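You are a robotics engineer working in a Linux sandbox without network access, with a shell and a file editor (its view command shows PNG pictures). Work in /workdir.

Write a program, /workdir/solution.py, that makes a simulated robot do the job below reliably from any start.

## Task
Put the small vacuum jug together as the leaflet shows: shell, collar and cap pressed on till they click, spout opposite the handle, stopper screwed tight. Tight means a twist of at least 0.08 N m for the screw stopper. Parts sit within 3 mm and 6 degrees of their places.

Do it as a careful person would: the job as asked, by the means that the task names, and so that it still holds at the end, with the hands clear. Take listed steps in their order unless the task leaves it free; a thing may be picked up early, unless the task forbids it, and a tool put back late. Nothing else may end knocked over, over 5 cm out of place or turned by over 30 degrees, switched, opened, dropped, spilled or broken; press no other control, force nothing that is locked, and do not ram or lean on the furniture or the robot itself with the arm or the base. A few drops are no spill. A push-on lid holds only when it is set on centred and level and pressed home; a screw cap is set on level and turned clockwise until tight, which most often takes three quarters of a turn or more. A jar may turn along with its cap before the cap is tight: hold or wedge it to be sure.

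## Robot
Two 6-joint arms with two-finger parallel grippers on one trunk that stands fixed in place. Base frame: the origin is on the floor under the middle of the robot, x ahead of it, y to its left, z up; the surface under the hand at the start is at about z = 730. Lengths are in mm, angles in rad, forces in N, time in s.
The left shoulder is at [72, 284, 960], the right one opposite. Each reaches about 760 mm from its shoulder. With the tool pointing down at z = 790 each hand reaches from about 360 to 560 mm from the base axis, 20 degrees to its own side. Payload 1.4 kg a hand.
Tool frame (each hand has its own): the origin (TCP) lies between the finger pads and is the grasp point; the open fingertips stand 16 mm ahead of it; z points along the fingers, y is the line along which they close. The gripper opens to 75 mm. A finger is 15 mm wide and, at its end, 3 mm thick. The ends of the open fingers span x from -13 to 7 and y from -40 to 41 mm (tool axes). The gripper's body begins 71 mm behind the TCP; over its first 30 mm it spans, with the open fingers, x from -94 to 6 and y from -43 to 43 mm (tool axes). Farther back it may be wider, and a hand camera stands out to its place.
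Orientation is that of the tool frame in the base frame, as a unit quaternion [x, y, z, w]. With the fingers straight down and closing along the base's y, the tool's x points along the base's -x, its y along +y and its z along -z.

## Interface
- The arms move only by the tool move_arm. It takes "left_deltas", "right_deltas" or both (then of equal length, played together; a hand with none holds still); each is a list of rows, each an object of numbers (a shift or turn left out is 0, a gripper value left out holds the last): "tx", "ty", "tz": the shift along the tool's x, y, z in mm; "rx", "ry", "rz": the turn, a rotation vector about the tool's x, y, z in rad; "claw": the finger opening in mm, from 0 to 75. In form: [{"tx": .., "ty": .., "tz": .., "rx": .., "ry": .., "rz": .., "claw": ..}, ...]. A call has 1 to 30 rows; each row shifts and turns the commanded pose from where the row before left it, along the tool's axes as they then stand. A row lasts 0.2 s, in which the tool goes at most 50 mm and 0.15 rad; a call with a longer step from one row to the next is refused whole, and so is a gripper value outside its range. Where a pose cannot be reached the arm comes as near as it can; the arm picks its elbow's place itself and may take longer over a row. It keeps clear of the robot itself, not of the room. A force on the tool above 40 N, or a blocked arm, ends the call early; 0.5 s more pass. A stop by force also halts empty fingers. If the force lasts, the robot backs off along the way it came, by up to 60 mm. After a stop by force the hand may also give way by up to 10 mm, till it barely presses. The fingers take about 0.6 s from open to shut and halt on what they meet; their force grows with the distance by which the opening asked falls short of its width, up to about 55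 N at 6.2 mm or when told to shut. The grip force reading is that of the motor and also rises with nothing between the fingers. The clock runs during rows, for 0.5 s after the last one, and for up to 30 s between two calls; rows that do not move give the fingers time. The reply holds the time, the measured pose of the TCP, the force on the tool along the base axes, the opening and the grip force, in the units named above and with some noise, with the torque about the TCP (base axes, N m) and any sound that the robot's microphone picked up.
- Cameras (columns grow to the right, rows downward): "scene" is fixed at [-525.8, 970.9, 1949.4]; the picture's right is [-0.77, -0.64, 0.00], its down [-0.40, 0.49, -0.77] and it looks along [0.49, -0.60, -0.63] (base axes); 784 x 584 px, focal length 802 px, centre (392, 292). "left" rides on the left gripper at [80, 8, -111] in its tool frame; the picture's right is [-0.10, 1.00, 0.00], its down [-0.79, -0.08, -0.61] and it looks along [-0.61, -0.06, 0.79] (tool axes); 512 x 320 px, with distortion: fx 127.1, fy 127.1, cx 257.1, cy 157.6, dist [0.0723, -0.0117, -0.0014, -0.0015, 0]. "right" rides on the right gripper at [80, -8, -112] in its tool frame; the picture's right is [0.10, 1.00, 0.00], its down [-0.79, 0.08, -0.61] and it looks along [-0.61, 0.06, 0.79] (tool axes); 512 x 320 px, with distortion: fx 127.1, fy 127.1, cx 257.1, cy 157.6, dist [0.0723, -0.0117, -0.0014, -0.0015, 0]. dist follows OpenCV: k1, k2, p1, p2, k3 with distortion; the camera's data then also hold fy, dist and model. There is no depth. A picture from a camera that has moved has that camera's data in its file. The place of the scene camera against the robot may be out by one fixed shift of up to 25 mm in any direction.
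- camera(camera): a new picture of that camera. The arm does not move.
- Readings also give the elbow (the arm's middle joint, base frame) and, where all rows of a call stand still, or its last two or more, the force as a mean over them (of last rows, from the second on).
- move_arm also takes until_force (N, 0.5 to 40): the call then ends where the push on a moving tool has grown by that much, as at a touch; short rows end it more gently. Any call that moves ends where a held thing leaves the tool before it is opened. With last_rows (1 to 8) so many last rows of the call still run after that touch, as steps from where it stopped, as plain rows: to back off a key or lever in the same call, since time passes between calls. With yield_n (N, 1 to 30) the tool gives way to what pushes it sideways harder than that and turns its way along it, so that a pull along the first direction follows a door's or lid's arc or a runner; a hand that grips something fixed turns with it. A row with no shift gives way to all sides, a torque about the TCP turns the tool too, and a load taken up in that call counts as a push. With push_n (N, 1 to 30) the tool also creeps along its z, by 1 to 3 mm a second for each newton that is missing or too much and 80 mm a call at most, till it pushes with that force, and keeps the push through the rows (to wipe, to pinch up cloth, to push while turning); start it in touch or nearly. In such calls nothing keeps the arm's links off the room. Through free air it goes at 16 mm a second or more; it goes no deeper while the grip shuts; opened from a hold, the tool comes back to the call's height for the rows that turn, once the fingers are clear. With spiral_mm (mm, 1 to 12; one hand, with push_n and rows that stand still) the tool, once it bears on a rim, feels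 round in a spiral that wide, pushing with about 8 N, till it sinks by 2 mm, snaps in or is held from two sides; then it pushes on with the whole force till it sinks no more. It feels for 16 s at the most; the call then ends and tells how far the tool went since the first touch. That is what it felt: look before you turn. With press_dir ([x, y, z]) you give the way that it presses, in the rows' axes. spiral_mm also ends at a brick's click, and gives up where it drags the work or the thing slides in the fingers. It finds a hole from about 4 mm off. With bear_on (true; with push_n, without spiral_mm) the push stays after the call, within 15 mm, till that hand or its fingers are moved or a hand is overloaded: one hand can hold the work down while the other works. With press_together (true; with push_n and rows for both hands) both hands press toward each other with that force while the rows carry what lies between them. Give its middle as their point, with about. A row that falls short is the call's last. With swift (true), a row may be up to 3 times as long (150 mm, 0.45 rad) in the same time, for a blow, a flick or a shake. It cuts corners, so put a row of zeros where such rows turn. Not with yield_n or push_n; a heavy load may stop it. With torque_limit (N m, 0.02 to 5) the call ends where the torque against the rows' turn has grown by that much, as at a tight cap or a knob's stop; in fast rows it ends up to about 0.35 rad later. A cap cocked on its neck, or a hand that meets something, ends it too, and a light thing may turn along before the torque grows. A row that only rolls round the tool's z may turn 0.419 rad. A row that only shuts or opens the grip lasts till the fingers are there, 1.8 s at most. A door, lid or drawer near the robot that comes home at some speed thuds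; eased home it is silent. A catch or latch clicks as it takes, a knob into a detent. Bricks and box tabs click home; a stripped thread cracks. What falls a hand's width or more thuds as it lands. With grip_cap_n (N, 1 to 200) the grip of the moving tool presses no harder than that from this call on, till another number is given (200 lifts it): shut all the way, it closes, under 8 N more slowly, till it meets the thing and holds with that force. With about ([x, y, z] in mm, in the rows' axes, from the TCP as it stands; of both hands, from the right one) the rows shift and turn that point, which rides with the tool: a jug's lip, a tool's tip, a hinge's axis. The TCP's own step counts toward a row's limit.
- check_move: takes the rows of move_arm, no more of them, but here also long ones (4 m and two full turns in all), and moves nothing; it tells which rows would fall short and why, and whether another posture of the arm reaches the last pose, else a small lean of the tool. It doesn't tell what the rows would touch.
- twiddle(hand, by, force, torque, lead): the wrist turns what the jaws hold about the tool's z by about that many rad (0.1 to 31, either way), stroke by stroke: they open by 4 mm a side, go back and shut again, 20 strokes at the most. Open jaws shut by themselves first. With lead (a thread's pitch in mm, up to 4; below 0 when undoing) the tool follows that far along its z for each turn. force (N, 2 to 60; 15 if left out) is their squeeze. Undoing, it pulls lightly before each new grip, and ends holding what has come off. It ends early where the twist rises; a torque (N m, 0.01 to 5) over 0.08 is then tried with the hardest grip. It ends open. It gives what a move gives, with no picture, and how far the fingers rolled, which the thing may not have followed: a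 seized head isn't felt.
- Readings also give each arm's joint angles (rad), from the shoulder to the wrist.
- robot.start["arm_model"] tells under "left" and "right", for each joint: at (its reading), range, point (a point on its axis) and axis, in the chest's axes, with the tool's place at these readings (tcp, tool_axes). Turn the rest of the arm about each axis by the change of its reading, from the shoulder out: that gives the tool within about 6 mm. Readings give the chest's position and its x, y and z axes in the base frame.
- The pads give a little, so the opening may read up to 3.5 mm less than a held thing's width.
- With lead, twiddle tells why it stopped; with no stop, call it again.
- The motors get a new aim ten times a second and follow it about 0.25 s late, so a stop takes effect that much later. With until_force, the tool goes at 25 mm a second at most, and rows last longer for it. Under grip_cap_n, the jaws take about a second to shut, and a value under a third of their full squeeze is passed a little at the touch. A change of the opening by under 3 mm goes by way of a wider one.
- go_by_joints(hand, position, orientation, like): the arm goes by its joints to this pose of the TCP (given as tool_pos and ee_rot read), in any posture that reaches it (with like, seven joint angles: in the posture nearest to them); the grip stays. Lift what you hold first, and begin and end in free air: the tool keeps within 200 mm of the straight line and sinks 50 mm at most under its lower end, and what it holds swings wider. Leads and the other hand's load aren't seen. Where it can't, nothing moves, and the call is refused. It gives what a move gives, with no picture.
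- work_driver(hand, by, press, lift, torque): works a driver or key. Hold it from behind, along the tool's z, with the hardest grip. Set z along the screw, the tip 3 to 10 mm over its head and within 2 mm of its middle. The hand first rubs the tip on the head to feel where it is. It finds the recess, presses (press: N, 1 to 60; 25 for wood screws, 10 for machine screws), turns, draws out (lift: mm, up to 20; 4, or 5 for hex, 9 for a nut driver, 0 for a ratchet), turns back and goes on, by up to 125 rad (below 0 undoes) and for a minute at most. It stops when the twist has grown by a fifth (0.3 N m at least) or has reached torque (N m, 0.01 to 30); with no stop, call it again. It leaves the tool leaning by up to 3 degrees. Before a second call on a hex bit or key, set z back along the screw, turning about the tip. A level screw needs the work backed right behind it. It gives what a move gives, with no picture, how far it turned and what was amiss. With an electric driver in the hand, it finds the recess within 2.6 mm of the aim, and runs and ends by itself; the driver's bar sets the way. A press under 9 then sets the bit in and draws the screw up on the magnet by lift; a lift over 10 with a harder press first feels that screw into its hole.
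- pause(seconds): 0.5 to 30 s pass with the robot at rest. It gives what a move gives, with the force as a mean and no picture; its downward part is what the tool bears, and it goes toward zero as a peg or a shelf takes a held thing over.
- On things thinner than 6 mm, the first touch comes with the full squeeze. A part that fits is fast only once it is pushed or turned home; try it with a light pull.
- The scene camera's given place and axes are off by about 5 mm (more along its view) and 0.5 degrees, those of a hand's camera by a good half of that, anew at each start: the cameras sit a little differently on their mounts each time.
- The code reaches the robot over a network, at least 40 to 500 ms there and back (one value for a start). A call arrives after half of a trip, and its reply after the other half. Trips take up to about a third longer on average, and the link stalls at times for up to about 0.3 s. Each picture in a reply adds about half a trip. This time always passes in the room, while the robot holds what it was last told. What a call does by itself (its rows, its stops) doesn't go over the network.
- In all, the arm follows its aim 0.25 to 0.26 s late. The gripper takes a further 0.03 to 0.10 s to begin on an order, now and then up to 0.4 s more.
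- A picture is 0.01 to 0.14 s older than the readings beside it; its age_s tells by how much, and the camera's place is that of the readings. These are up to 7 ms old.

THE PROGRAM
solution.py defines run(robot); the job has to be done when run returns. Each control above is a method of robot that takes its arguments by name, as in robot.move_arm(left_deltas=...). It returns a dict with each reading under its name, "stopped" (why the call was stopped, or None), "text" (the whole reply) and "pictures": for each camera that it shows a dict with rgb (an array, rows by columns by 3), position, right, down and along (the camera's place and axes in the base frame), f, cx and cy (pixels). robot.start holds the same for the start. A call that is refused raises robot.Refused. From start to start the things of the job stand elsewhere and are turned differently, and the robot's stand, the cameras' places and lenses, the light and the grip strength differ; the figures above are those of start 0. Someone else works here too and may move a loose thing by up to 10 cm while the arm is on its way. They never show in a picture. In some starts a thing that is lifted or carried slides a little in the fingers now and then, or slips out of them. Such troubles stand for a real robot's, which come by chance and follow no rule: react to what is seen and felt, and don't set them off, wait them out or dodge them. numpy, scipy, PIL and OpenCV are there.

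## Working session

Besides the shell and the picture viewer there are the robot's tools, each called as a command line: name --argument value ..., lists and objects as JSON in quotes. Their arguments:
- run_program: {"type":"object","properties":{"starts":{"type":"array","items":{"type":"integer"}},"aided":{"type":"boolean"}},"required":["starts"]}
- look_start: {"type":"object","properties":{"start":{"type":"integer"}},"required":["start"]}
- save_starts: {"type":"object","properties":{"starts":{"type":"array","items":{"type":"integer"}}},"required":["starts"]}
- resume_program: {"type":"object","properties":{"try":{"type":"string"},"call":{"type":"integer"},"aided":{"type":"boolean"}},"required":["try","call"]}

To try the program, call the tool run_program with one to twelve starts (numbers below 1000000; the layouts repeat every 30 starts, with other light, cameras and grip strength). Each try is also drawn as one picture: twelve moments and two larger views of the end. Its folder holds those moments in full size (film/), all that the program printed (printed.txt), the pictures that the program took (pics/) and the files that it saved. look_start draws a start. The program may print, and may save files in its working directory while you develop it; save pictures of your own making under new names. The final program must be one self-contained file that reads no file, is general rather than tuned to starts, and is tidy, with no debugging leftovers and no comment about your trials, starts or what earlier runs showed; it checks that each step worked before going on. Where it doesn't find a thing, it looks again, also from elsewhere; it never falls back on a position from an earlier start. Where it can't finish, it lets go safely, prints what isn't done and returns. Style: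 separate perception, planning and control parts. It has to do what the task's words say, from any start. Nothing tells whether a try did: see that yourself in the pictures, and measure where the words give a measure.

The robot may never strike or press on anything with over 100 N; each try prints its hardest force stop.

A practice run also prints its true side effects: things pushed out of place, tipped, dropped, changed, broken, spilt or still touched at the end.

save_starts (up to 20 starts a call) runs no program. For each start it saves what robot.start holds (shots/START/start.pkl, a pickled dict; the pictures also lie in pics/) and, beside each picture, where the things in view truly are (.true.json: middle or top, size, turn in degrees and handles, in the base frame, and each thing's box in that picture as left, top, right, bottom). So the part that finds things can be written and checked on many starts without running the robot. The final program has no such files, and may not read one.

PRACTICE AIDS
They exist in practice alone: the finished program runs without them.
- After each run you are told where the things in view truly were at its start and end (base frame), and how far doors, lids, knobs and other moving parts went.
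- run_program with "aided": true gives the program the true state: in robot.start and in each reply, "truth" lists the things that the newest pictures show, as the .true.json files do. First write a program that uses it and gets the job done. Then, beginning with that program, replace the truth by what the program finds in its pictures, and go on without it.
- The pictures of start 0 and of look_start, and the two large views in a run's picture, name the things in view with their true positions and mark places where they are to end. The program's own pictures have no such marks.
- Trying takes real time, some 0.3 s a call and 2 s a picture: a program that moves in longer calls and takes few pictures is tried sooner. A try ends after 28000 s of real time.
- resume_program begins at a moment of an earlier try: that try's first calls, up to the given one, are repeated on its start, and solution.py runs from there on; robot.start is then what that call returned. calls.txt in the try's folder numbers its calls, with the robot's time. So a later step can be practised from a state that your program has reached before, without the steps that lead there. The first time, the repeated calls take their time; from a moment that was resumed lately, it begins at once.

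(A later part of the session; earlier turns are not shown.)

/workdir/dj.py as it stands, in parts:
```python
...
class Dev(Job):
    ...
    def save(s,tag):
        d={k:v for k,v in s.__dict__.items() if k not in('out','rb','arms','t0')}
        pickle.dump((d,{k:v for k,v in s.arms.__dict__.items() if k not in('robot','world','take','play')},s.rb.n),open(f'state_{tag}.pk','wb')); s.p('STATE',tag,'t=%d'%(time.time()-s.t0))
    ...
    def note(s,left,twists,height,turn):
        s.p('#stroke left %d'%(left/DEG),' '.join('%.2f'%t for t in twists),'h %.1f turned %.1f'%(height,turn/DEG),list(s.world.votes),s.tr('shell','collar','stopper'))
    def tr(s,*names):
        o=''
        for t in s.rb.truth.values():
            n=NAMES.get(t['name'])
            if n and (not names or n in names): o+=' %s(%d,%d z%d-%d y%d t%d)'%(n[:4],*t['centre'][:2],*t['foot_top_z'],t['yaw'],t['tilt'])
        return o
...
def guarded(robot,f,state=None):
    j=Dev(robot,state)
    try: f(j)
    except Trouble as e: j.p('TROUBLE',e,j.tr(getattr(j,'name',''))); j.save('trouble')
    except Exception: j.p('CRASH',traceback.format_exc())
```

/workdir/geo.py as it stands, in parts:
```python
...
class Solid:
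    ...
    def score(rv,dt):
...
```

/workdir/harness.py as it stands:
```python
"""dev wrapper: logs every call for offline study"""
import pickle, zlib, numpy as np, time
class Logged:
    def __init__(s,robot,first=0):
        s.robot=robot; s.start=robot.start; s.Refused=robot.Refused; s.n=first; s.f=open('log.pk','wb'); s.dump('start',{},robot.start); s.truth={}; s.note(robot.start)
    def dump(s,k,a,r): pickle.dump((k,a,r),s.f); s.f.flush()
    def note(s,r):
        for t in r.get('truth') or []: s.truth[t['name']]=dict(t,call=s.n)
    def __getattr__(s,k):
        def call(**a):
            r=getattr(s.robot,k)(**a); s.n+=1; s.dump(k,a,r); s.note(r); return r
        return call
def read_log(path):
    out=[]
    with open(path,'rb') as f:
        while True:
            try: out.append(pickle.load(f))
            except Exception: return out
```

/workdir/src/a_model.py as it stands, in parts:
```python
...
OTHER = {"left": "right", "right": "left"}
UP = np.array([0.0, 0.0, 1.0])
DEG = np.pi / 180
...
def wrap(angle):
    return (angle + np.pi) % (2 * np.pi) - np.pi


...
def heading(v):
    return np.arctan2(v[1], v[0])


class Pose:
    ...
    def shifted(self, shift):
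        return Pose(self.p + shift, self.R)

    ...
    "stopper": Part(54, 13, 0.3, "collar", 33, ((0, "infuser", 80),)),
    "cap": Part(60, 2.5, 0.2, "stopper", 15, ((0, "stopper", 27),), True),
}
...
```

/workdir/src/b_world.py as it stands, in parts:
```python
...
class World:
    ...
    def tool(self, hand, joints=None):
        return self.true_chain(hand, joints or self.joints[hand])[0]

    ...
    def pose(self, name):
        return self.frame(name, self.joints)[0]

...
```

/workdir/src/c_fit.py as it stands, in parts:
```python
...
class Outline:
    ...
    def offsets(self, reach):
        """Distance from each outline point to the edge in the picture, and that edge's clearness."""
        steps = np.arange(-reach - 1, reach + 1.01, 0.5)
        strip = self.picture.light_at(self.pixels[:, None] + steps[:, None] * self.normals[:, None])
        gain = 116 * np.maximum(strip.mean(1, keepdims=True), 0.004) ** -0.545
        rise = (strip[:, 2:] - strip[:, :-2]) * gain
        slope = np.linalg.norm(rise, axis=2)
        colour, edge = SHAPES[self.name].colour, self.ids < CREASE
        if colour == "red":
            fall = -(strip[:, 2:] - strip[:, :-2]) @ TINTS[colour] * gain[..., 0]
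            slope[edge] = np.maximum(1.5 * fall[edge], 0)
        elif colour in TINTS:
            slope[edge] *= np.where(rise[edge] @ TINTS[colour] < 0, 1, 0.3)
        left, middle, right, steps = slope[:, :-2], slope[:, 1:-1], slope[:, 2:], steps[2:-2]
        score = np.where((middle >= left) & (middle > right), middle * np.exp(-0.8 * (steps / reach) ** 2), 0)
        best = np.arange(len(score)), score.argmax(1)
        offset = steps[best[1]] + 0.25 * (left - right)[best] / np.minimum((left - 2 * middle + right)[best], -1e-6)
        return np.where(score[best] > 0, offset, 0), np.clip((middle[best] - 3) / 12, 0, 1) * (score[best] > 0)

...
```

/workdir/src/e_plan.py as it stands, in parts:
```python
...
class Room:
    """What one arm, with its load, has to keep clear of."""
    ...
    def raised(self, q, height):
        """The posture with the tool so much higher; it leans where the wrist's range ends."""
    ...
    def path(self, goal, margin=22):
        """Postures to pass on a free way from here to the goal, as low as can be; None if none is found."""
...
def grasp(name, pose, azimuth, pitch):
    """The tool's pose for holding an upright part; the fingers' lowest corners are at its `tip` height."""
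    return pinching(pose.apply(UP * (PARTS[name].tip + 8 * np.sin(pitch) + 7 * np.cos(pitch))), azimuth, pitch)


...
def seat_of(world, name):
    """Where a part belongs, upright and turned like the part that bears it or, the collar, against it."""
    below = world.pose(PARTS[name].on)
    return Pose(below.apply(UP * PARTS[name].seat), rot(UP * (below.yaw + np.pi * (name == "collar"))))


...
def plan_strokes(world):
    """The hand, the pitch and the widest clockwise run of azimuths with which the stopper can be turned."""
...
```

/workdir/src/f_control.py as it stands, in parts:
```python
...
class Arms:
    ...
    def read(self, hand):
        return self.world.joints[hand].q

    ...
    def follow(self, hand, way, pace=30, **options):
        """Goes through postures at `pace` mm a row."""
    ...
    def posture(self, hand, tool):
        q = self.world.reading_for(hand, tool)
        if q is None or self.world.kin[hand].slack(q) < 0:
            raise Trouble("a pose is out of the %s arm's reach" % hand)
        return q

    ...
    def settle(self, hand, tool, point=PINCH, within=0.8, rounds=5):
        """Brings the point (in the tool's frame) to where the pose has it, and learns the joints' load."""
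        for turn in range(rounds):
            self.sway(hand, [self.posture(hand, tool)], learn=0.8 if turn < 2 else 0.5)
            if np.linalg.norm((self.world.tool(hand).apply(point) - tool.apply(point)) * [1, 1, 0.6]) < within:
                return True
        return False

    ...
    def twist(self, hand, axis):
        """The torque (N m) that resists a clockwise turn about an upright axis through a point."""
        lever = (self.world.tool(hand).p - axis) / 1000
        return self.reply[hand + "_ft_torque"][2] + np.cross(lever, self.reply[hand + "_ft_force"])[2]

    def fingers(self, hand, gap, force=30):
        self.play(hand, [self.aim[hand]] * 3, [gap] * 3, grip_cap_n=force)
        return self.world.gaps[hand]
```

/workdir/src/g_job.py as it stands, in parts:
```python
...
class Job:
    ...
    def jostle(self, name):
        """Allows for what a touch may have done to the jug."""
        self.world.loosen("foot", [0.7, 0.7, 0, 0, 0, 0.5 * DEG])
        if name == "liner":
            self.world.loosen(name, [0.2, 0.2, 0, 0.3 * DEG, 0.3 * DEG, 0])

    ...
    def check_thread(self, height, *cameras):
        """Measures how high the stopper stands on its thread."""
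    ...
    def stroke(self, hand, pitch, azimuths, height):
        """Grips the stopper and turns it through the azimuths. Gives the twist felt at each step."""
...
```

run_program --starts '[15,0,1,2]' --aided true

```text
start 15: the program ran to its end; ended at 1351 s after 543 calls; force stops 0; side effects: none; picture: runs/033_start15/film.png
truly, at the start (base frame, mm): jug foot middle [450.0, 54.0, 741.0], turned 164.0 degrees; buffer ring middle [347.0, 182.0, 738.0], turned 100.0 degrees; silvered liner middle [493.0, -194.0, 805.0], turned -150.0 degrees; sealing ring middle [632.0, -313.0, 735.0], turned 31.0 degrees; tea infuser middle [365.0, -243.0, 770.0], turned 163.0 degrees; steel shell middle [495.0, 376.0, 804.0], turned -26.0 degrees; pouring collar middle [358.0, -157.0, 750.0], turned 75.0 degrees; screw stopper middle [395.0, -430.0, 743.0], turned -17.0 degrees; steel cap middle [363.0, -330.0, 737.0], turned 174.0 degrees
truly, at the end (base frame, mm): jug foot middle [347.0, -6.0, 741.0], turned 142.0 degrees; steel shell middle [327.0, 2.0, 816.0], turned -22.0 degrees; pouring collar middle [352.0, 0.0, 897.0], turned 44.0 degrees; screw stopper middle [346.0, -6.0, 923.0], turned -92.0 degrees; steel cap middle [363.0, -330.0, 737.0], turned 174.0 degrees

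start 0: the program ran to its end; ended at 79 s after 24 calls; force stops 0; side effects: none; picture: runs/033_start0/film.png
truly, at the start (base frame, mm): jug foot middle [389.0, -37.0, 741.0], turned 40.0 degrees; buffer ring middle [243.0, -129.0, 738.0], turned 104.0 degrees; silvered liner middle [273.0, 138.0, 805.0], turned -15.0 degrees; sealing ring middle [236.0, -37.0, 735.0], turned -136.0 degrees; tea infuser middle [217.0, -250.0, 770.0], turned -115.0 degrees; steel shell middle [346.0, 356.0, 804.0], turned -85.0 degrees; pouring collar middle [476.0, -299.0, 750.0], turned -160.0 degrees; screw stopper middle [374.0, -249.0, 743.0], turned 11.0 degrees; steel cap middle [332.0, -368.0, 737.0], turned 87.0 degrees; leaflet middle [677.0, 46.0, 863.0], turned -86.0 degrees
truly, at the end (base frame, mm): jug foot middle [389.0, -37.0, 741.0], turned 40.0 degrees; buffer ring middle [243.0, -129.0, 738.0], turned 104.0 degrees; silvered liner middle [273.0, 138.0, 805.0], turned -15.0 degrees; sealing ring middle [236.0, -37.0, 735.0], turned -136.0 degrees; tea infuser middle [217.0, -250.0, 770.0], turned -115.0 degrees; steel shell middle [346.0, 356.0, 804.0], turned -85.0 degrees; pouring collar middle [476.0, -299.0, 750.0], turned -160.0 degrees; screw stopper middle [374.0, -249.0, 743.0], turned 11.0 degrees; steel cap middle [332.0, -368.0, 737.0], turned 87.0 degrees

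start 1: the program ran to its end; ended at 864 s after 346 calls; force stops 0; side effects: none; picture: runs/033_start1/film.png
truly, at the start (base frame, mm): jug foot middle [325.0, 44.0, 741.0], turned -179.0 degrees; buffer ring middle [439.0, 75.0, 738.0], turned 95.0 degrees; silvered liner middle [575.0, 262.0, 805.0], turned -176.0 degrees; sealing ring middle [293.0, 189.0, 735.0], turned -77.0 degrees; tea infuser middle [481.0, -154.0, 770.0], turned 110.0 degrees; steel shell middle [382.0, 337.0, 804.0], turned -124.0 degrees; pouring collar middle [263.0, -251.0, 750.0], turned -114.0 degrees; screw stopper middle [458.0, -256.0, 743.0], turned -45.0 degrees; steel cap middle [368.0, -105.0, 737.0], turned -23.0 degrees; leaflet middle [729.0, -54.0, 863.0], turned -91.0 degrees
truly, at the end (base frame, mm): jug foot middle [325.0, 45.0, 741.0], turned 180.0 degrees; steel shell middle [341.0, 61.0, 816.0], turned -136.0 degrees; pouring collar middle [318.0, 39.0, 897.0], turned -137.0 degrees; screw stopper middle [325.0, 45.0, 923.0], turned -120.0 degrees; steel cap middle [325.0, 45.0, 934.0], turned -6.0 degrees

start 2: the program ran to its end; ended at 150 s after 58 calls; force stops 0; side effects: none; picture: runs/033_start2/film.png
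truly, at the start (base frame, mm): jug foot middle [317.0, 11.0, 741.0], turned 13.0 degrees; buffer ring middle [451.0, 311.0, 738.0], turned -72.0 degrees; silvered liner middle [405.0, 164.0, 805.0], turned -150.0 degrees; sealing ring middle [277.0, -294.0, 735.0], turned 98.0 degrees; tea infuser middle [543.0, -32.0, 770.0], turned 102.0 degrees; steel shell middle [286.0, 416.0, 804.0], turned 91.0 degrees; pouring collar middle [344.0, -142.0, 750.0], turned 125.0 degrees; screw stopper middle [538.0, -311.0, 743.0], turned -154.0 degrees; steel cap middle [368.0, -355.0, 737.0], turned 24.0 degrees
truly, at the end (base frame, mm): jug foot middle [317.0, 11.0, 741.0], turned 13.0 degrees; buffer ring middle [316.0, 12.0, 750.0], turned -117.0 degrees; silvered liner middle [410.0, 159.0, 805.0], turned -150.0 degrees; sealing ring middle [277.0, -294.0, 735.0], turned 98.0 degrees; tea infuser middle [543.0, -32.0, 770.0], turned 102.0 degrees; steel shell middle [286.0, 416.0, 804.0], turned 91.0 degrees; pouring collar middle [344.0, -142.0, 750.0], turned 125.0 degrees; screw stopper middle [538.0, -311.0, 743.0], turned -154.0 degrees; steel cap middle [368.0, -355.0, 737.0], turned 24.0 degrees; leaflet middle [754.0, -6.0, 863.0], turned -92.0 degrees
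```

```bash
cd /workdir; for s in 15 0 1 2; do echo "== $s"; grep -E "TROUBLE|trouble|CRASH|#stroke|HEARD|STOP|END|RESYNC|Error" runs/033_start$s/out.txt | cut -c1-260; done; tail -22 runs/033_start0/out.txt | cut -c1-220; tail -12 runs/033_start2/out.txt | cut -c1-220
```

```text
== 15
[146] press/sway l  off[-1.8 -0.3 -1.3] lean[0.3 -0.0] F [-1.5 3.3 2.3] gap 50.0  HEARD ['snap']
[210] press/sway r  off[-0.7 -1.1 -0.9] lean[0.0 0.2] F [0.2 -0.1 2.3] gap 58.5  HEARD ['snap']
[314] #stroke left 379 0.04 0.06 0.05 0.05 0.05 0.07 0.06 0.09 h 4.4 turned 0.1 []  shel(327,0 z742-890 y-16 t0) coll(357,-8 z876-917 y-16 t0) stop(349,-6 z914-941 y-117 t0)
[330] #stroke left 219 0.08 0.06 0.08 0.08 0.04 0.07 0.08 0.04 h 2.6 turned -0.2 []  shel(327,0 z742-890 y-17 t0) coll(357,-9 z876-917 y-16 t0) stop(348,-6 z912-939 y82 t0)
[348] #stroke left 59 0.09 0.06 0.08 0.06 0.09 0.08 0.11 0.08 h 1.1 turned -0.0 ['collar']  shel(327,0 z742-890 y-17 t0) coll(357,-9 z876-917 y-17 t0) stop(348,-6 z910-937 y-78 t0)
[356] screw/stroke r  off[0.3 -0.2 1.1] lean[0.2 -0.2] F [0.1 -0.1 3.0] gap 53.0  HEARD ['pop']
[362] #stroke left -40 0.11 0.12 0.13 0.43 0.14 h 0.3 turned -3.1 ['collar', 'shell']  shel(327,2 z742-890 y-21 t0) coll(355,-11 z876-917 y-41 t0) stop(348,-6 z909-936 y-177 t0)
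[375] #stroke left -80 0.09 0.07 h 0.2 turned 0.0 ['collar', 'shell']  shel(327,2 z742-890 y-21 t0) coll(349,-14 z876-917 y-81 t0) stop(348,-6 z909-936 y143 t0)
[386] #stroke left -119 0.07 0.16 h 0.3 turned -2.9 ['shell']  shel(327,2 z742-890 y-21 t0) coll(342,-14 z876-917 y-121 t0) stop(347,-6 z909-936 y103 t0)
[399] #stroke left -159 0.15 0.11 h 0.2 turned 0.0 ['shell']  shel(327,2 z742-890 y-21 t0) coll(338,-9 z876-917 y-161 t0) stop(347,-6 z909-936 y63 t0)
[411] #stroke left -199 0.13 0.14 h 0.2 turned 0.2 ['shell', 'collar']  shel(327,2 z742-890 y-21 t0) coll(338,-3 z876-917 y160 t0) stop(346,-6 z909-936 y24 t0)
[420] #stroke left -239 0.03 0.09 h -0.0 turned -0.0 ['shell', 'collar']  shel(327,2 z742-890 y-21 t0) coll(342,1 z876-917 y120 t0) stop(347,-6 z909-936 y-16 t0)
[431] #stroke left -280 0.09 0.05 h 0.1 turned 0.1 ['shell', 'collar']  shel(327,2 z742-890 y-21 t0) coll(348,3 z876-917 y80 t0) stop(347,-6 z909-936 y-56 t0)
[442] #stroke left -320 0.11 0.07 h 0.3 turned 0.2 ['shell', 'collar']  shel(327,2 z742-890 y-21 t0) coll(353,-1 z876-917 y40 t0) stop(347,-7 z909-936 y-96 t0)
[452] #stroke left -360 0.06 0.08 h 0.4 turned 0.1 ['shell']  shel(327,2 z742-890 y-21 t0) coll(356,-7 z876-917 y1 t0) stop(347,-7 z909-936 y-135 t0)
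[462] #stroke left -400 0.12 0.10 h 0.2 turned 0.0 ['shell', 'collar']  shel(327,2 z742-890 y-22 t0) coll(354,-12 z876-917 y-39 t0) stop(347,-7 z909-936 y-175 t0)
[471] #stroke left -440 0.05 0.09 h 0.2 turned 0.2 ['shell', 'collar']  shel(327,2 z742-890 y-22 t0) coll(349,-15 z876-917 y-79 t0) stop(347,-7 z909-936 y145 t0)
[482] #stroke left -479 0.20 0.18 h 0.3 turned 0.0 ['shell']  shel(327,2 z742-890 y-22 t0) coll(343,-14 z876-917 y-119 t0) stop(347,-7 z909-936 y105 t0)
[491] #stroke left -519 0.07 0.15 h 0.4 turned 0.0 ['shell']  shel(327,2 z742-890 y-22 t0) coll(338,-10 z876-917 y-158 t0) stop(347,-7 z909-936 y66 t0)
[504] #stroke left -559 0.08 0.08 h 0.3 turned 0.1 ['shell', 'collar']  shel(327,2 z742-890 y-22 t0) coll(338,-4 z876-917 y162 t0) stop(347,-7 z909-936 y26 t0)
[517] #stroke left -599 0.13 0.19 h 0.3 turned 0.2 ['shell', 'collar']  shel(327,2 z742-890 y-22 t0) coll(342,0 z876-917 y123 t0) stop(347,-7 z909-936 y-13 t0)
[530] #stroke left -639 0.06 0.16 h 0.5 turned 0.2 ['shell', 'collar']  shel(327,2 z742-890 y-22 t0) coll(348,2 z876-917 y84 t0) stop(347,-7 z909-936 y-52 t0)
[543] #stroke left -679 0.11 0.10 h 0.4 turned -2.7 ['shell', 'collar']  shel(327,2 z742-890 y-22 t0) coll(352,0 z876-917 y44 t0) stop(346,-6 z909-936 y-92 t0)
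[543] TROUBLE the stopper does not get tight  stop(346,-6 z909-936 y-92 t0)
[543] STATE trouble t=1324
== 0
[23] trouble the buffer is not where it should be
[24] TROUBLE the buffer is not where it should be  buff(243,-129 z730-746 y104 t0)
[24] STATE trouble t=66
== 1
[120] press/sway l  off[-0.2 -0.1 -1.2] lean[0.0 -0.2] F [0.4 -0.2 5.3] gap 50.4  HEARD ['snap']
[182] press/sway r  off[-0.5 -0.3 -0.8] lean[0.3 0.1] F [-0.9 -0.5 2.9] gap 57.8  HEARD ['snap']
[274] #stroke left 379 0.07 0.08 0.08 0.05 0.07 0.07 0.09 0.10 h 4.4 turned 0.0 []  shel(341,60 z742-890 y-134 t0) coll(319,38 z876-917 y-135 t0) stop(325,44 z913-940 y-160 t0)
[290] #stroke left 219 0.05 0.08 0.07 0.10 0.08 0.06 0.06 0.10 h 2.7 turned 0.1 []  shel(341,60 z742-890 y-136 t0) coll(318,39 z876-917 y-137 t0) stop(325,45 z912-939 y40 t0)
[307] #stroke left 59 0.09 0.14 0.10 0.04 0.07 0.08 0.06 0.10 h 1.2 turned -15.0 ['shell', 'collar']  shel(341,61 z742-890 y-136 t0) coll(318,39 z876-917 y-137 t0) stop(325,45 z910-937 y-120 t0)
[338] press/sway r  off[-1.7 -0.6 0.2] lean[0.1 -0.0] F [-0.1 -0.6 13.4] gap 57.8  HEARD ['snap']
[346] END  foot(325,45 z730-753 y180 t0) buff(324,45 z742-758 y80 t0) line(324,46 z746-896 y137 t0) seal(324,45 z890-901 y-112 t0) infu(324,44 z850-930 y141 t0) shel(341,61 z742-890 y-136 t0) coll(318,39 z876-917 y-137 t0) stop(325,45 z910-937 y-120 t0) cap(32
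== 2
[57] bring/go/travel l [389.6 121.9 934.3] F [4.3 -1.8 1.3] gap 13.0 STOP stopped in row 8 (left hand): the held thing left the tool; the commanded pose is now the measured one 
[58] trouble the left arm was stopped on its way
[58] TROUBLE the left arm was stopped on its way  line(410,159 z730-880 y-150 t0)
[58] STATE trouble t=134
[8] travel l [290.3 108.6 947.9] F [3.7 -4.1 1.7] gap 75.0  
[9]   look left foot 0.84/1.0  
[10] park/travel l [278.0 478.3 1089.5] F [2.3 2.3 4.3] gap 75.0  
[11] travel r [322.4 -99.8 980.3] F [-3.2 -3.6 -2.7] gap 75.0  
[12]   look right foot 0.74/1.0 infu 0.00/0.2  
[13] travel r [434.5 -161.6 978.8] F [-6.5 -1.0 -1.3] gap 75.0  
[14]   look right foot 0.83/1.0  
[15] travel r [233.5 -55.9 947.5] F [3.3 4.5 1.0] gap 75.0  
[16]   look right foot 0.74/0.8  
[17] park/travel r [266.3 -491.3 1093.4] F [2.2 -1.1 3.3] gap 75.0  
[17] STATE pre_buffer t=53
[17] MOVE buffer right pitch 10 az 45 [243.5 -128.7 730.2] -> [389.2 -37.2 741.9]
[18] take/fingers r [266.2 -491.4 1093.4] F [1.4 -0.2 3.2] gap 75.0  
[19] take/go/travel r [241.9 -130.1 783.4] F [0.1 -0.2 3.2] gap 75.0  
[20]   look right foot 0.58/0.8 buff 0.53/1.0  | true [243.0 -129.0] z730-746 t0 err [0.4 0.2 0.1]
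[21] take/line r [242.0 -129.9 756.8] F [0.6 -1.5 2.0] gap 75.0  
[22] take/settle/sway r [240.8 -129.9 752.7] F [-0.8 -0.3 -0.3] gap 75.0  
[23]   look right foot 0.39/0.6 buff 0.27/1.0  | true [243.0 -129.0] z730-746 t0 err [0.3 0.3 0.0]
[23] trouble the buffer is not where it should be
[24]   look scene foot 0.74/0.3 buff 0.13/0.4 seal 0.00/0.4 coll 0.00/0.5  | true [243.0 -129.0] z730-746 t0 err [0.2 0.3 0.0]
[24] TROUBLE the buffer is not where it should be  buff(243,-129 z730-746 y104 t0)
[24] STATE trouble t=66
[50] take/settle/sway l [405.8 164.2 870.9] F [1.5 0.5 0.3] gap 67.6  
[51]   look left foot 0.90/0.9 buff 0.97/0.6 line 0.65/1.0  | true [405.0 164.0] z730-880 t0 err [-0.4 0.4 -0.1]
[52] take/settle/sway l [403.9 164.8 860.2] F [1.9 -0.5 -0.2] gap 67.6  
[53] take/settle/sway l [404.9 164.6 862.3] F [4.8 -2.0 0.1] gap 67.6  
[54] take/fingers l [404.6 165.1 861.7] F [3.4 -0.5 0.1] gap 42.6  
[55] take l [404.9 165.1 890.6] F [0.3 0.0 -3.9] gap 42.6  
[56]   look left foot 0.89/0.9 buff 0.99/0.6 line 0.74/1.0  pinch[0.1 0.4 132.0] | true [406.0 164.0] z758-908 t0 err [-0.3 0.4 0.4]
[57] bring/go/travel l [389.6 121.9 934.3] F [4.3 -1.8 1.3] gap 13.0 STOP stopped in row 8 (left hand): the held thing left the tool; the commanded pose is now the measured one 
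[58] go/travel/take_over l [389.2 121.4 934.5] F [2.7 -1.2 0.5] gap 0.0  
[58] trouble the left arm was stopped on its way
[58] TROUBLE the left arm was stopped on its way  line(410,159 z730-880 y-150 t0)
[58] STATE trouble t=134
```

```bash
cd /workdir && cat t13.py; rm -f v/a.png; python -c "
import cv2,numpy as np
a=cv2.imread('runs/033_start0/o_023_right.jpg'); b=cv2.imread('runs/033_start0/o_020_right.jpg')
cv2.imwrite('v/a.png',np.hstack([a[100:800,420:1120],b[100:800,420:1120]]))"; grep -E "^\[(33[0-9]|34[0-6])\]" runs/033_start1/out.txt | cut -c1-420
```

```text
"""crops of overlays + raw around the held part: python t13.py RUN call[,u,v,half]..."""
import sys,glob,cv2,numpy as np
from devlib import sheet
run=sys.argv[1]; ims=[]
for spec in sys.argv[2:]:
    a=list(map(int,spec.split(','))); f=glob.glob(f'runs/{run}/o_{a[0]:03d}_*.jpg')[0]; im=cv2.imread(f)[...,::-1]
    if len(a)>1:
        u,v,h=[3*x for x in a[1:]]; im=cv2.resize(im[max(v-h,0):v+h,max(u-h,0):u+h],(480,480),interpolation=cv2.INTER_CUBIC)
    else: im=cv2.resize(im,(768,480),interpolation=cv2.INTER_AREA)
    ims.append(np.ascontiguousarray(im))
sheet(ims,min(3 if ims[0].shape[1]==480 else 2,len(ims)),'v/a.png')
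[330] thread/tap/sway r  off[0.1 0.8 19.3] lean[-0.6 -0.9] F [0.6 -0.2 -1.1] gap 58.1  
[331] thread/tap/sway r  off[-0.1 -0.0 19.1] lean[-0.6 -0.7] F [2.8 1.8 1.1] gap 58.1  
[332] thread/tap/dip r  off[-0.3 -0.7 7.8] lean[0.3 0.5] F [-0.4 -1.6 -1.5] gap 58.1  
[333] sink/glide/sway r  off[0.1 0.5 3.9] lean[-0.3 -0.3] F [-0.7 0.3 2.7] gap 58.1  
[334] sink/glide/sway r  off[0.2 0.5 4.2] lean[-0.4 -0.5] F [0.7 -0.1 2.7] gap 58.1  
[335] press/sway r  off[-0.4 0.3 3.6] lean[-0.3 -0.5] F [0.1 0.2 4.2] gap 58.1  
[336] press/sway r  off[-0.7 -0.1 2.7] lean[-0.3 -0.4] F [-1.4 -1.1 6.5] gap 58.1  
[337] press/sway r  off[-1.2 -0.0 2.0] lean[-0.1 -0.3] F [-1.0 -1.0 10.6] gap 58.1  
[338] press/sway r  off[-1.7 -0.6 0.2] lean[0.1 -0.0] F [-0.1 -0.6 13.4] gap 57.8  HEARD ['snap']
[339] let_go/relax r  off[-1.1 0.7 2.6] lean[-0.3 -0.3] F [-0.5 -0.9 1.2] gap 57.8  
[340] let_go/fingers r  off[-1.2 0.9 2.7] lean[-0.3 -0.4] F [-0.5 0.4 0.1] gap 74.9  
[341] let_go r  off[-1.1 0.7 2.6] lean[-0.3 -0.3] F [-4.4 -5.8 -3.9] gap 74.9  
[342]   look right shel 0.82/0.4 coll 0.72/0.3 cap 0.83/1.0  off[0.1 0.2 2.9] lean[-0.0 -0.2] | true [325.0 45.0] z927-942 t0 err [-0.9 0.5 0.8]
[343]   look left shel 0.63/0.3 coll 0.80/0.5 cap 0.85/1.0  off[0.2 0.3 3.0] lean[0.2 -0.2] | true [325.0 45.0] z927-942 t0 err [-0.4 0.7 0.9]
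[343] DONE cap
[344] park/travel l  off[0.1 0.1 0.0] lean[0.0 -0.0] F [1.3 -0.3 -3.3] gap 74.9  
[345] park/travel r  off[0.1 0.1 0.0] lean[0.0 -0.0] F [2.8 -1.3 3.2] gap 74.9  
[346]   look scene shel 0.86/0.2 coll 0.67/0.4 cap 0.87/1.0  off[0.9 0.7 0.1] lean[0.1 -0.0] | true [325.0 45.0] z927-942 t0 err [0.9 1.4 -1.9]
[346] END  foot(325,45 z730-753 y180 t0) buff(324,45 z742-758 y80 t0) line(324,46 z746-896 y137 t0) seal(324,45 z890-901 y-112 t0) infu(324,44 z850-930 y141 t0) shel(341,61 z742-890 y-136 t0) coll(318,39 z876-917 y-137 t0) stop(325,45 z910-937 y-120 t0) cap(325,45 z927-942 y-6 t0)
```

View /workdir/v/a.png

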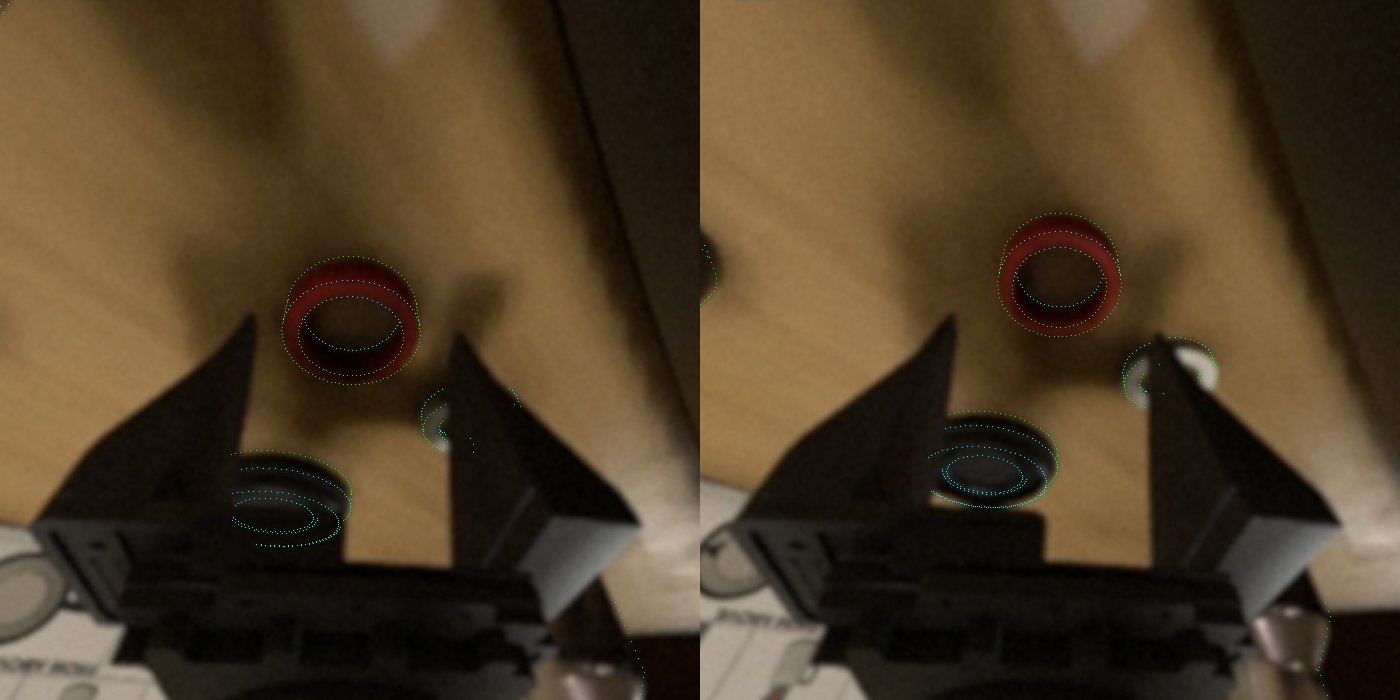

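```bash
cd /workdir
python - <<'EOF'
p='src/c_fit.py'; s=open(p).read()
s=s.replace('''        return np.where(score[best] > 0, offset, 0), np.clip((middle[best] - 3) / 12, 0, 1) * (score[best] > 0)''','''        grey = 255 * np.maximum(strip.mean((1, 2)), 0) ** 0.455
        return np.where(score[best] > 0, offset, 0), np.clip((middle[best] - 2.2) / (2.5 + 0.1 * grey), 0, 1) * (score[best] > 0)''')
open(p,'w').write(s)
p='src/a_model.py'; s=open(p).read()
s=s.replace('"stopper", 15, ((0','"stopper", 17.2, ((0')
open(p,'w').write(s)
EOF
grep STATE runs/033_start15/out.txt runs/033_start1/out.txt | grep screw
cat > solution.py <<'EOF'
import sys; sys.path.insert(0,'/workdir')
from dj import *
def go(j):
    W,A=j.world,j.arms; n='stopper'; A.heard.clear()
    hand,pitch,az=plan_strokes(W); j.p('#plan',hand,pitch/DEG,az/DEG)
    def post(run,level): return [A.posture(hand, grasp(n, seat_of(W,n).shifted(UP*level), a, pitch)) for a in run]
    busy=post(az,6); j.go(hand,Room(W,hand).raised(busy[0],40),busy); A.follow(hand,busy[:1],8); h=6
    for k in range(3):
        tw=j.stroke(hand,pitch,az,h); h-=160*4/360; A.follow(hand,post(az[::-1],h+2),20); j.jostle(None); h=j.check_thread(h,hand,OTHER[hand]); j.note(0,tw,h,0)
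    j.save('last')
def run(robot): guarded(robot,go,'/workdir/runs/033_start15/state_pre_screw.pk')
EOF
```

```text
runs/033_start15/out.txt:[287] STATE pre_screw t=635
runs/033_start1/out.txt:[248] STATE pre_screw t=554
```

```bash
cd /workdir && cat > solution.py <<'EOF'
import sys; sys.path.insert(0,'/workdir')
from dj import *
def go(j):
    W,A=j.world,j.arms; n='stopper'; A.heard.clear()
    hand,pitch,az=plan_strokes(W); j.p('#plan',hand,pitch/DEG,az/DEG)
    def post(run,level): return [A.posture(hand, grasp(n, seat_of(W,n).shifted(UP*level), a, pitch)) for a in run]
    busy=post(az,6); j.go(hand,Room(W,hand).raised(busy[0],40),busy); A.follow(hand,busy[:1],8); h=6
    for k in range(3):
        tw=j.stroke(hand,pitch,az,h); h-=160*4/360; A.follow(hand,post(az[::-1],h+2),20); j.jostle(None); h=j.check_thread(h,hand,OTHER[hand]); j.note(0,tw,h,0)
    A.settle(hand,grasp(n,seat_of(W,n).shifted(UP*h),az[0],pitch)); j.save('last'); A.fingers(hand,0)
    for d in [10,20,30,40,45]+list(np.arange(48,110,2.)):
        A.follow(hand,post([az[0]-d*DEG],-1),8); j.p('#t %d %.2f'%(d,A.twist(hand,W.pose(n).p)),'az %.1f'%(wrap(az[0]-heading(-W.tool(hand).R[:,0]))/DEG),A.heard,j.tr('shell','collar','stopper'))
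        if A.heard: break
def run(robot): guarded(robot,go,'/workdir/runs/033_start15/state_pre_screw.pk')
EOF
```

```text
(no output)
```

resume_program --try "033_start15" --call 287 --aided true

```text
start 15: the program ran to its end; ended at 919 s after 90 calls; force stops 0; side effects: vj lid is still touched; picture: runs/034_start15/film.png
truly, at the start (base frame, mm): jug foot middle [450.0, 54.0, 741.0], turned 164.0 degrees; buffer ring middle [347.0, 182.0, 738.0], turned 100.0 degrees; silvered liner middle [493.0, -194.0, 805.0], turned -150.0 degrees; sealing ring middle [632.0, -313.0, 735.0], turned 31.0 degrees; tea infuser middle [365.0, -243.0, 770.0], turned 163.0 degrees; steel shell middle [495.0, 376.0, 804.0], turned -26.0 degrees; pouring collar middle [358.0, -157.0, 750.0], turned 75.0 degrees; screw stopper middle [395.0, -430.0, 743.0], turned -17.0 degrees; steel cap middle [363.0, -330.0, 737.0], turned 174.0 degrees
truly, at the end (base frame, mm): jug foot middle [345.0, -6.0, 741.0], turned 135.0 degrees; steel shell middle [326.0, 5.0, 816.0], turned -30.0 degrees; pouring collar middle [353.0, -11.0, 897.0], turned -34.0 degrees; screw stopper middle [346.0, -6.0, 923.0], turned -171.0 degrees; steel cap middle [363.0, -330.0, 737.0], turned 174.0 degrees
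```

```bash
cd /workdir; grep -E "#|STATE|TROU|CRASH" runs/034_start15/out.txt | cut -c1-200
```

```text
[287] #plan right 10.0 [125.46 115.46 105.46  95.46  85.46  75.46  65.46  55.46  45.46  35.46  25.46  15.46   5.46  -4.54 -14.54 -24.54 -34.54]
[307] #stroke left 0 0.09 0.09 0.03 0.08 0.07 0.10 0.10 0.10 h 2.8 turned 0.0 []  shel(327,0 z742-890 y-16 t0) coll(357,-8 z876-917 y-16 t0) stop(349,-6 z914-941 y-117 t0)
[324] #stroke left 0 0.11 0.05 0.07 0.11 0.05 0.11 0.08 0.07 h 1.0 turned 0.0 []  shel(327,0 z742-890 y-17 t0) coll(357,-9 z876-917 y-17 t0) stop(348,-6 z912-939 y83 t0)
[342] #stroke left 0 0.09 0.06 0.09 0.09 0.06 0.03 0.07 0.12 h 0.2 turned 0.0 []  shel(327,0 z742-890 y-17 t0) coll(356,-9 z876-917 y-17 t0) stop(348,-6 z910-937 y-78 t0)
[347] STATE last t=299
[349] #t 10 0.08 az 9.7 []  shel(327,0 z742-890 y-17 t0) coll(356,-9 z876-917 y-17 t0) stop(348,-6 z910-937 y-87 t0)
[350] #t 20 0.06 az 19.9 []  shel(327,0 z742-890 y-17 t0) coll(356,-9 z876-917 y-17 t0) stop(348,-6 z910-937 y-97 t0)
[351] #t 30 0.07 az 29.9 []  shel(327,0 z742-890 y-17 t0) coll(356,-9 z876-917 y-17 t0) stop(348,-6 z910-937 y-107 t0)
[352] #t 40 0.06 az 39.9 []  shel(327,0 z742-890 y-17 t0) coll(356,-9 z876-917 y-17 t0) stop(348,-6 z909-937 y-117 t0)
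[353] #t 45 0.07 az 44.9 []  shel(327,0 z742-890 y-17 t0) coll(356,-9 z876-917 y-17 t0) stop(348,-6 z909-937 y-122 t0)
[354] #t 48 0.07 az 47.8 []  shel(327,0 z742-890 y-17 t0) coll(356,-9 z876-917 y-17 t0) stop(348,-6 z909-937 y-125 t0)
[355] #t 50 0.04 az 49.5 []  shel(327,0 z742-890 y-17 t0) coll(356,-9 z876-917 y-17 t0) stop(348,-6 z909-937 y-127 t0)
[356] #t 52 0.14 az 51.7 []  shel(327,0 z742-890 y-17 t0) coll(356,-9 z876-917 y-17 t0) stop(348,-6 z909-937 y-129 t0)
[357] #t 54 0.10 az 53.6 []  shel(327,0 z742-890 y-17 t0) coll(356,-9 z876-917 y-17 t0) stop(348,-6 z909-936 y-131 t0)
[358] #t 56 0.15 az 55.4 []  shel(327,0 z742-890 y-17 t0) coll(356,-9 z876-917 y-17 t0) stop(348,-6 z909-936 y-133 t0)
[359] #t 58 0.13 az 57.5 []  shel(327,0 z742-890 y-17 t0) coll(356,-9 z876-917 y-17 t0) stop(348,-6 z909-936 y-135 t0)
[360] #t 60 0.15 az 59.2 []  shel(327,0 z742-890 y-18 t0) coll(356,-9 z876-917 y-17 t0) stop(348,-6 z909-936 y-137 t0)
[361] #t 62 0.18 az 61.4 []  shel(327,0 z742-890 y-18 t0) coll(356,-9 z876-917 y-17 t0) stop(348,-6 z909-936 y-139 t0)
[362] #t 64 0.17 az 63.2 []  shel(327,0 z742-890 y-18 t0) coll(356,-9 z876-917 y-17 t0) stop(348,-6 z909-936 y-141 t0)
[363] #t 66 0.16 az 65.0 []  shel(327,0 z742-890 y-18 t0) coll(356,-9 z876-917 y-17 t0) stop(348,-6 z909-936 y-143 t0)
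[364] #t 68 0.16 az 66.9 []  shel(327,0 z742-890 y-18 t0) coll(356,-9 z876-917 y-17 t0) stop(348,-6 z909-936 y-144 t0)
[365] #t 70 0.17 az 68.7 []  shel(327,0 z742-890 y-18 t0) coll(356,-9 z876-917 y-17 t0) stop(348,-6 z909-936 y-146 t0)
[366] #t 72 0.24 az 70.8 []  shel(327,0 z742-890 y-18 t0) coll(356,-9 z876-917 y-18 t0) stop(348,-6 z909-936 y-148 t0)
[367] #t 74 0.18 az 73.0 []  shel(327,0 z742-890 y-18 t0) coll(356,-9 z876-917 y-18 t0) stop(348,-6 z909-936 y-150 t0)
[368] #t 76 0.21 az 74.9 []  shel(327,0 z742-890 y-18 t0) coll(356,-9 z876-917 y-18 t0) stop(348,-6 z909-936 y-152 t0)
[369] #t 78 0.21 az 76.9 []  shel(327,0 z742-890 y-18 t0) coll(356,-9 z876-917 y-18 t0) stop(348,-6 z909-936 y-154 t0)
[370] #t 80 0.38 az 78.1 []  shel(327,0 z742-890 y-19 t0) coll(356,-10 z876-917 y-19 t0) stop(348,-7 z909-936 y-155 t0)
[371] #t 82 0.46 az 79.4 []  shel(326,1 z742-890 y-20 t0) coll(355,-10 z876-917 y-20 t0) stop(347,-7 z909-936 y-157 t0)
[372] #t 84 0.45 az 81.2 []  shel(326,2 z742-890 y-22 t0) coll(355,-10 z876-917 y-22 t0) stop(347,-7 z909-936 y-159 t0)
[373] #t 86 0.49 az 83.4 []  shel(326,3 z742-890 y-24 t0) coll(354,-10 z876-917 y-24 t0) stop(346,-7 z909-936 y-161 t0)
[374] #t 88 0.50 az 85.3 []  shel(326,3 z742-890 y-26 t0) coll(354,-10 z876-917 y-26 t0) stop(346,-6 z909-936 y-163 t0)
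[375] #t 90 0.44 az 87.2 []  shel(326,4 z742-890 y-28 t0) coll(353,-11 z876-917 y-28 t0) stop(346,-6 z909-936 y-165 t0)
[376] #t 92 0.47 az 89.1 []  shel(326,5 z742-890 y-30 t0) coll(353,-11 z876-917 y-30 t0) stop(345,-6 z909-936 y-166 t0)
[377] #t 94 0.12 az 93.0 ['pop']  shel(326,5 z742-890 y-30 t0) coll(353,-11 z876-917 y-34 t0) stop(346,-6 z909-936 y-170 t0)
```

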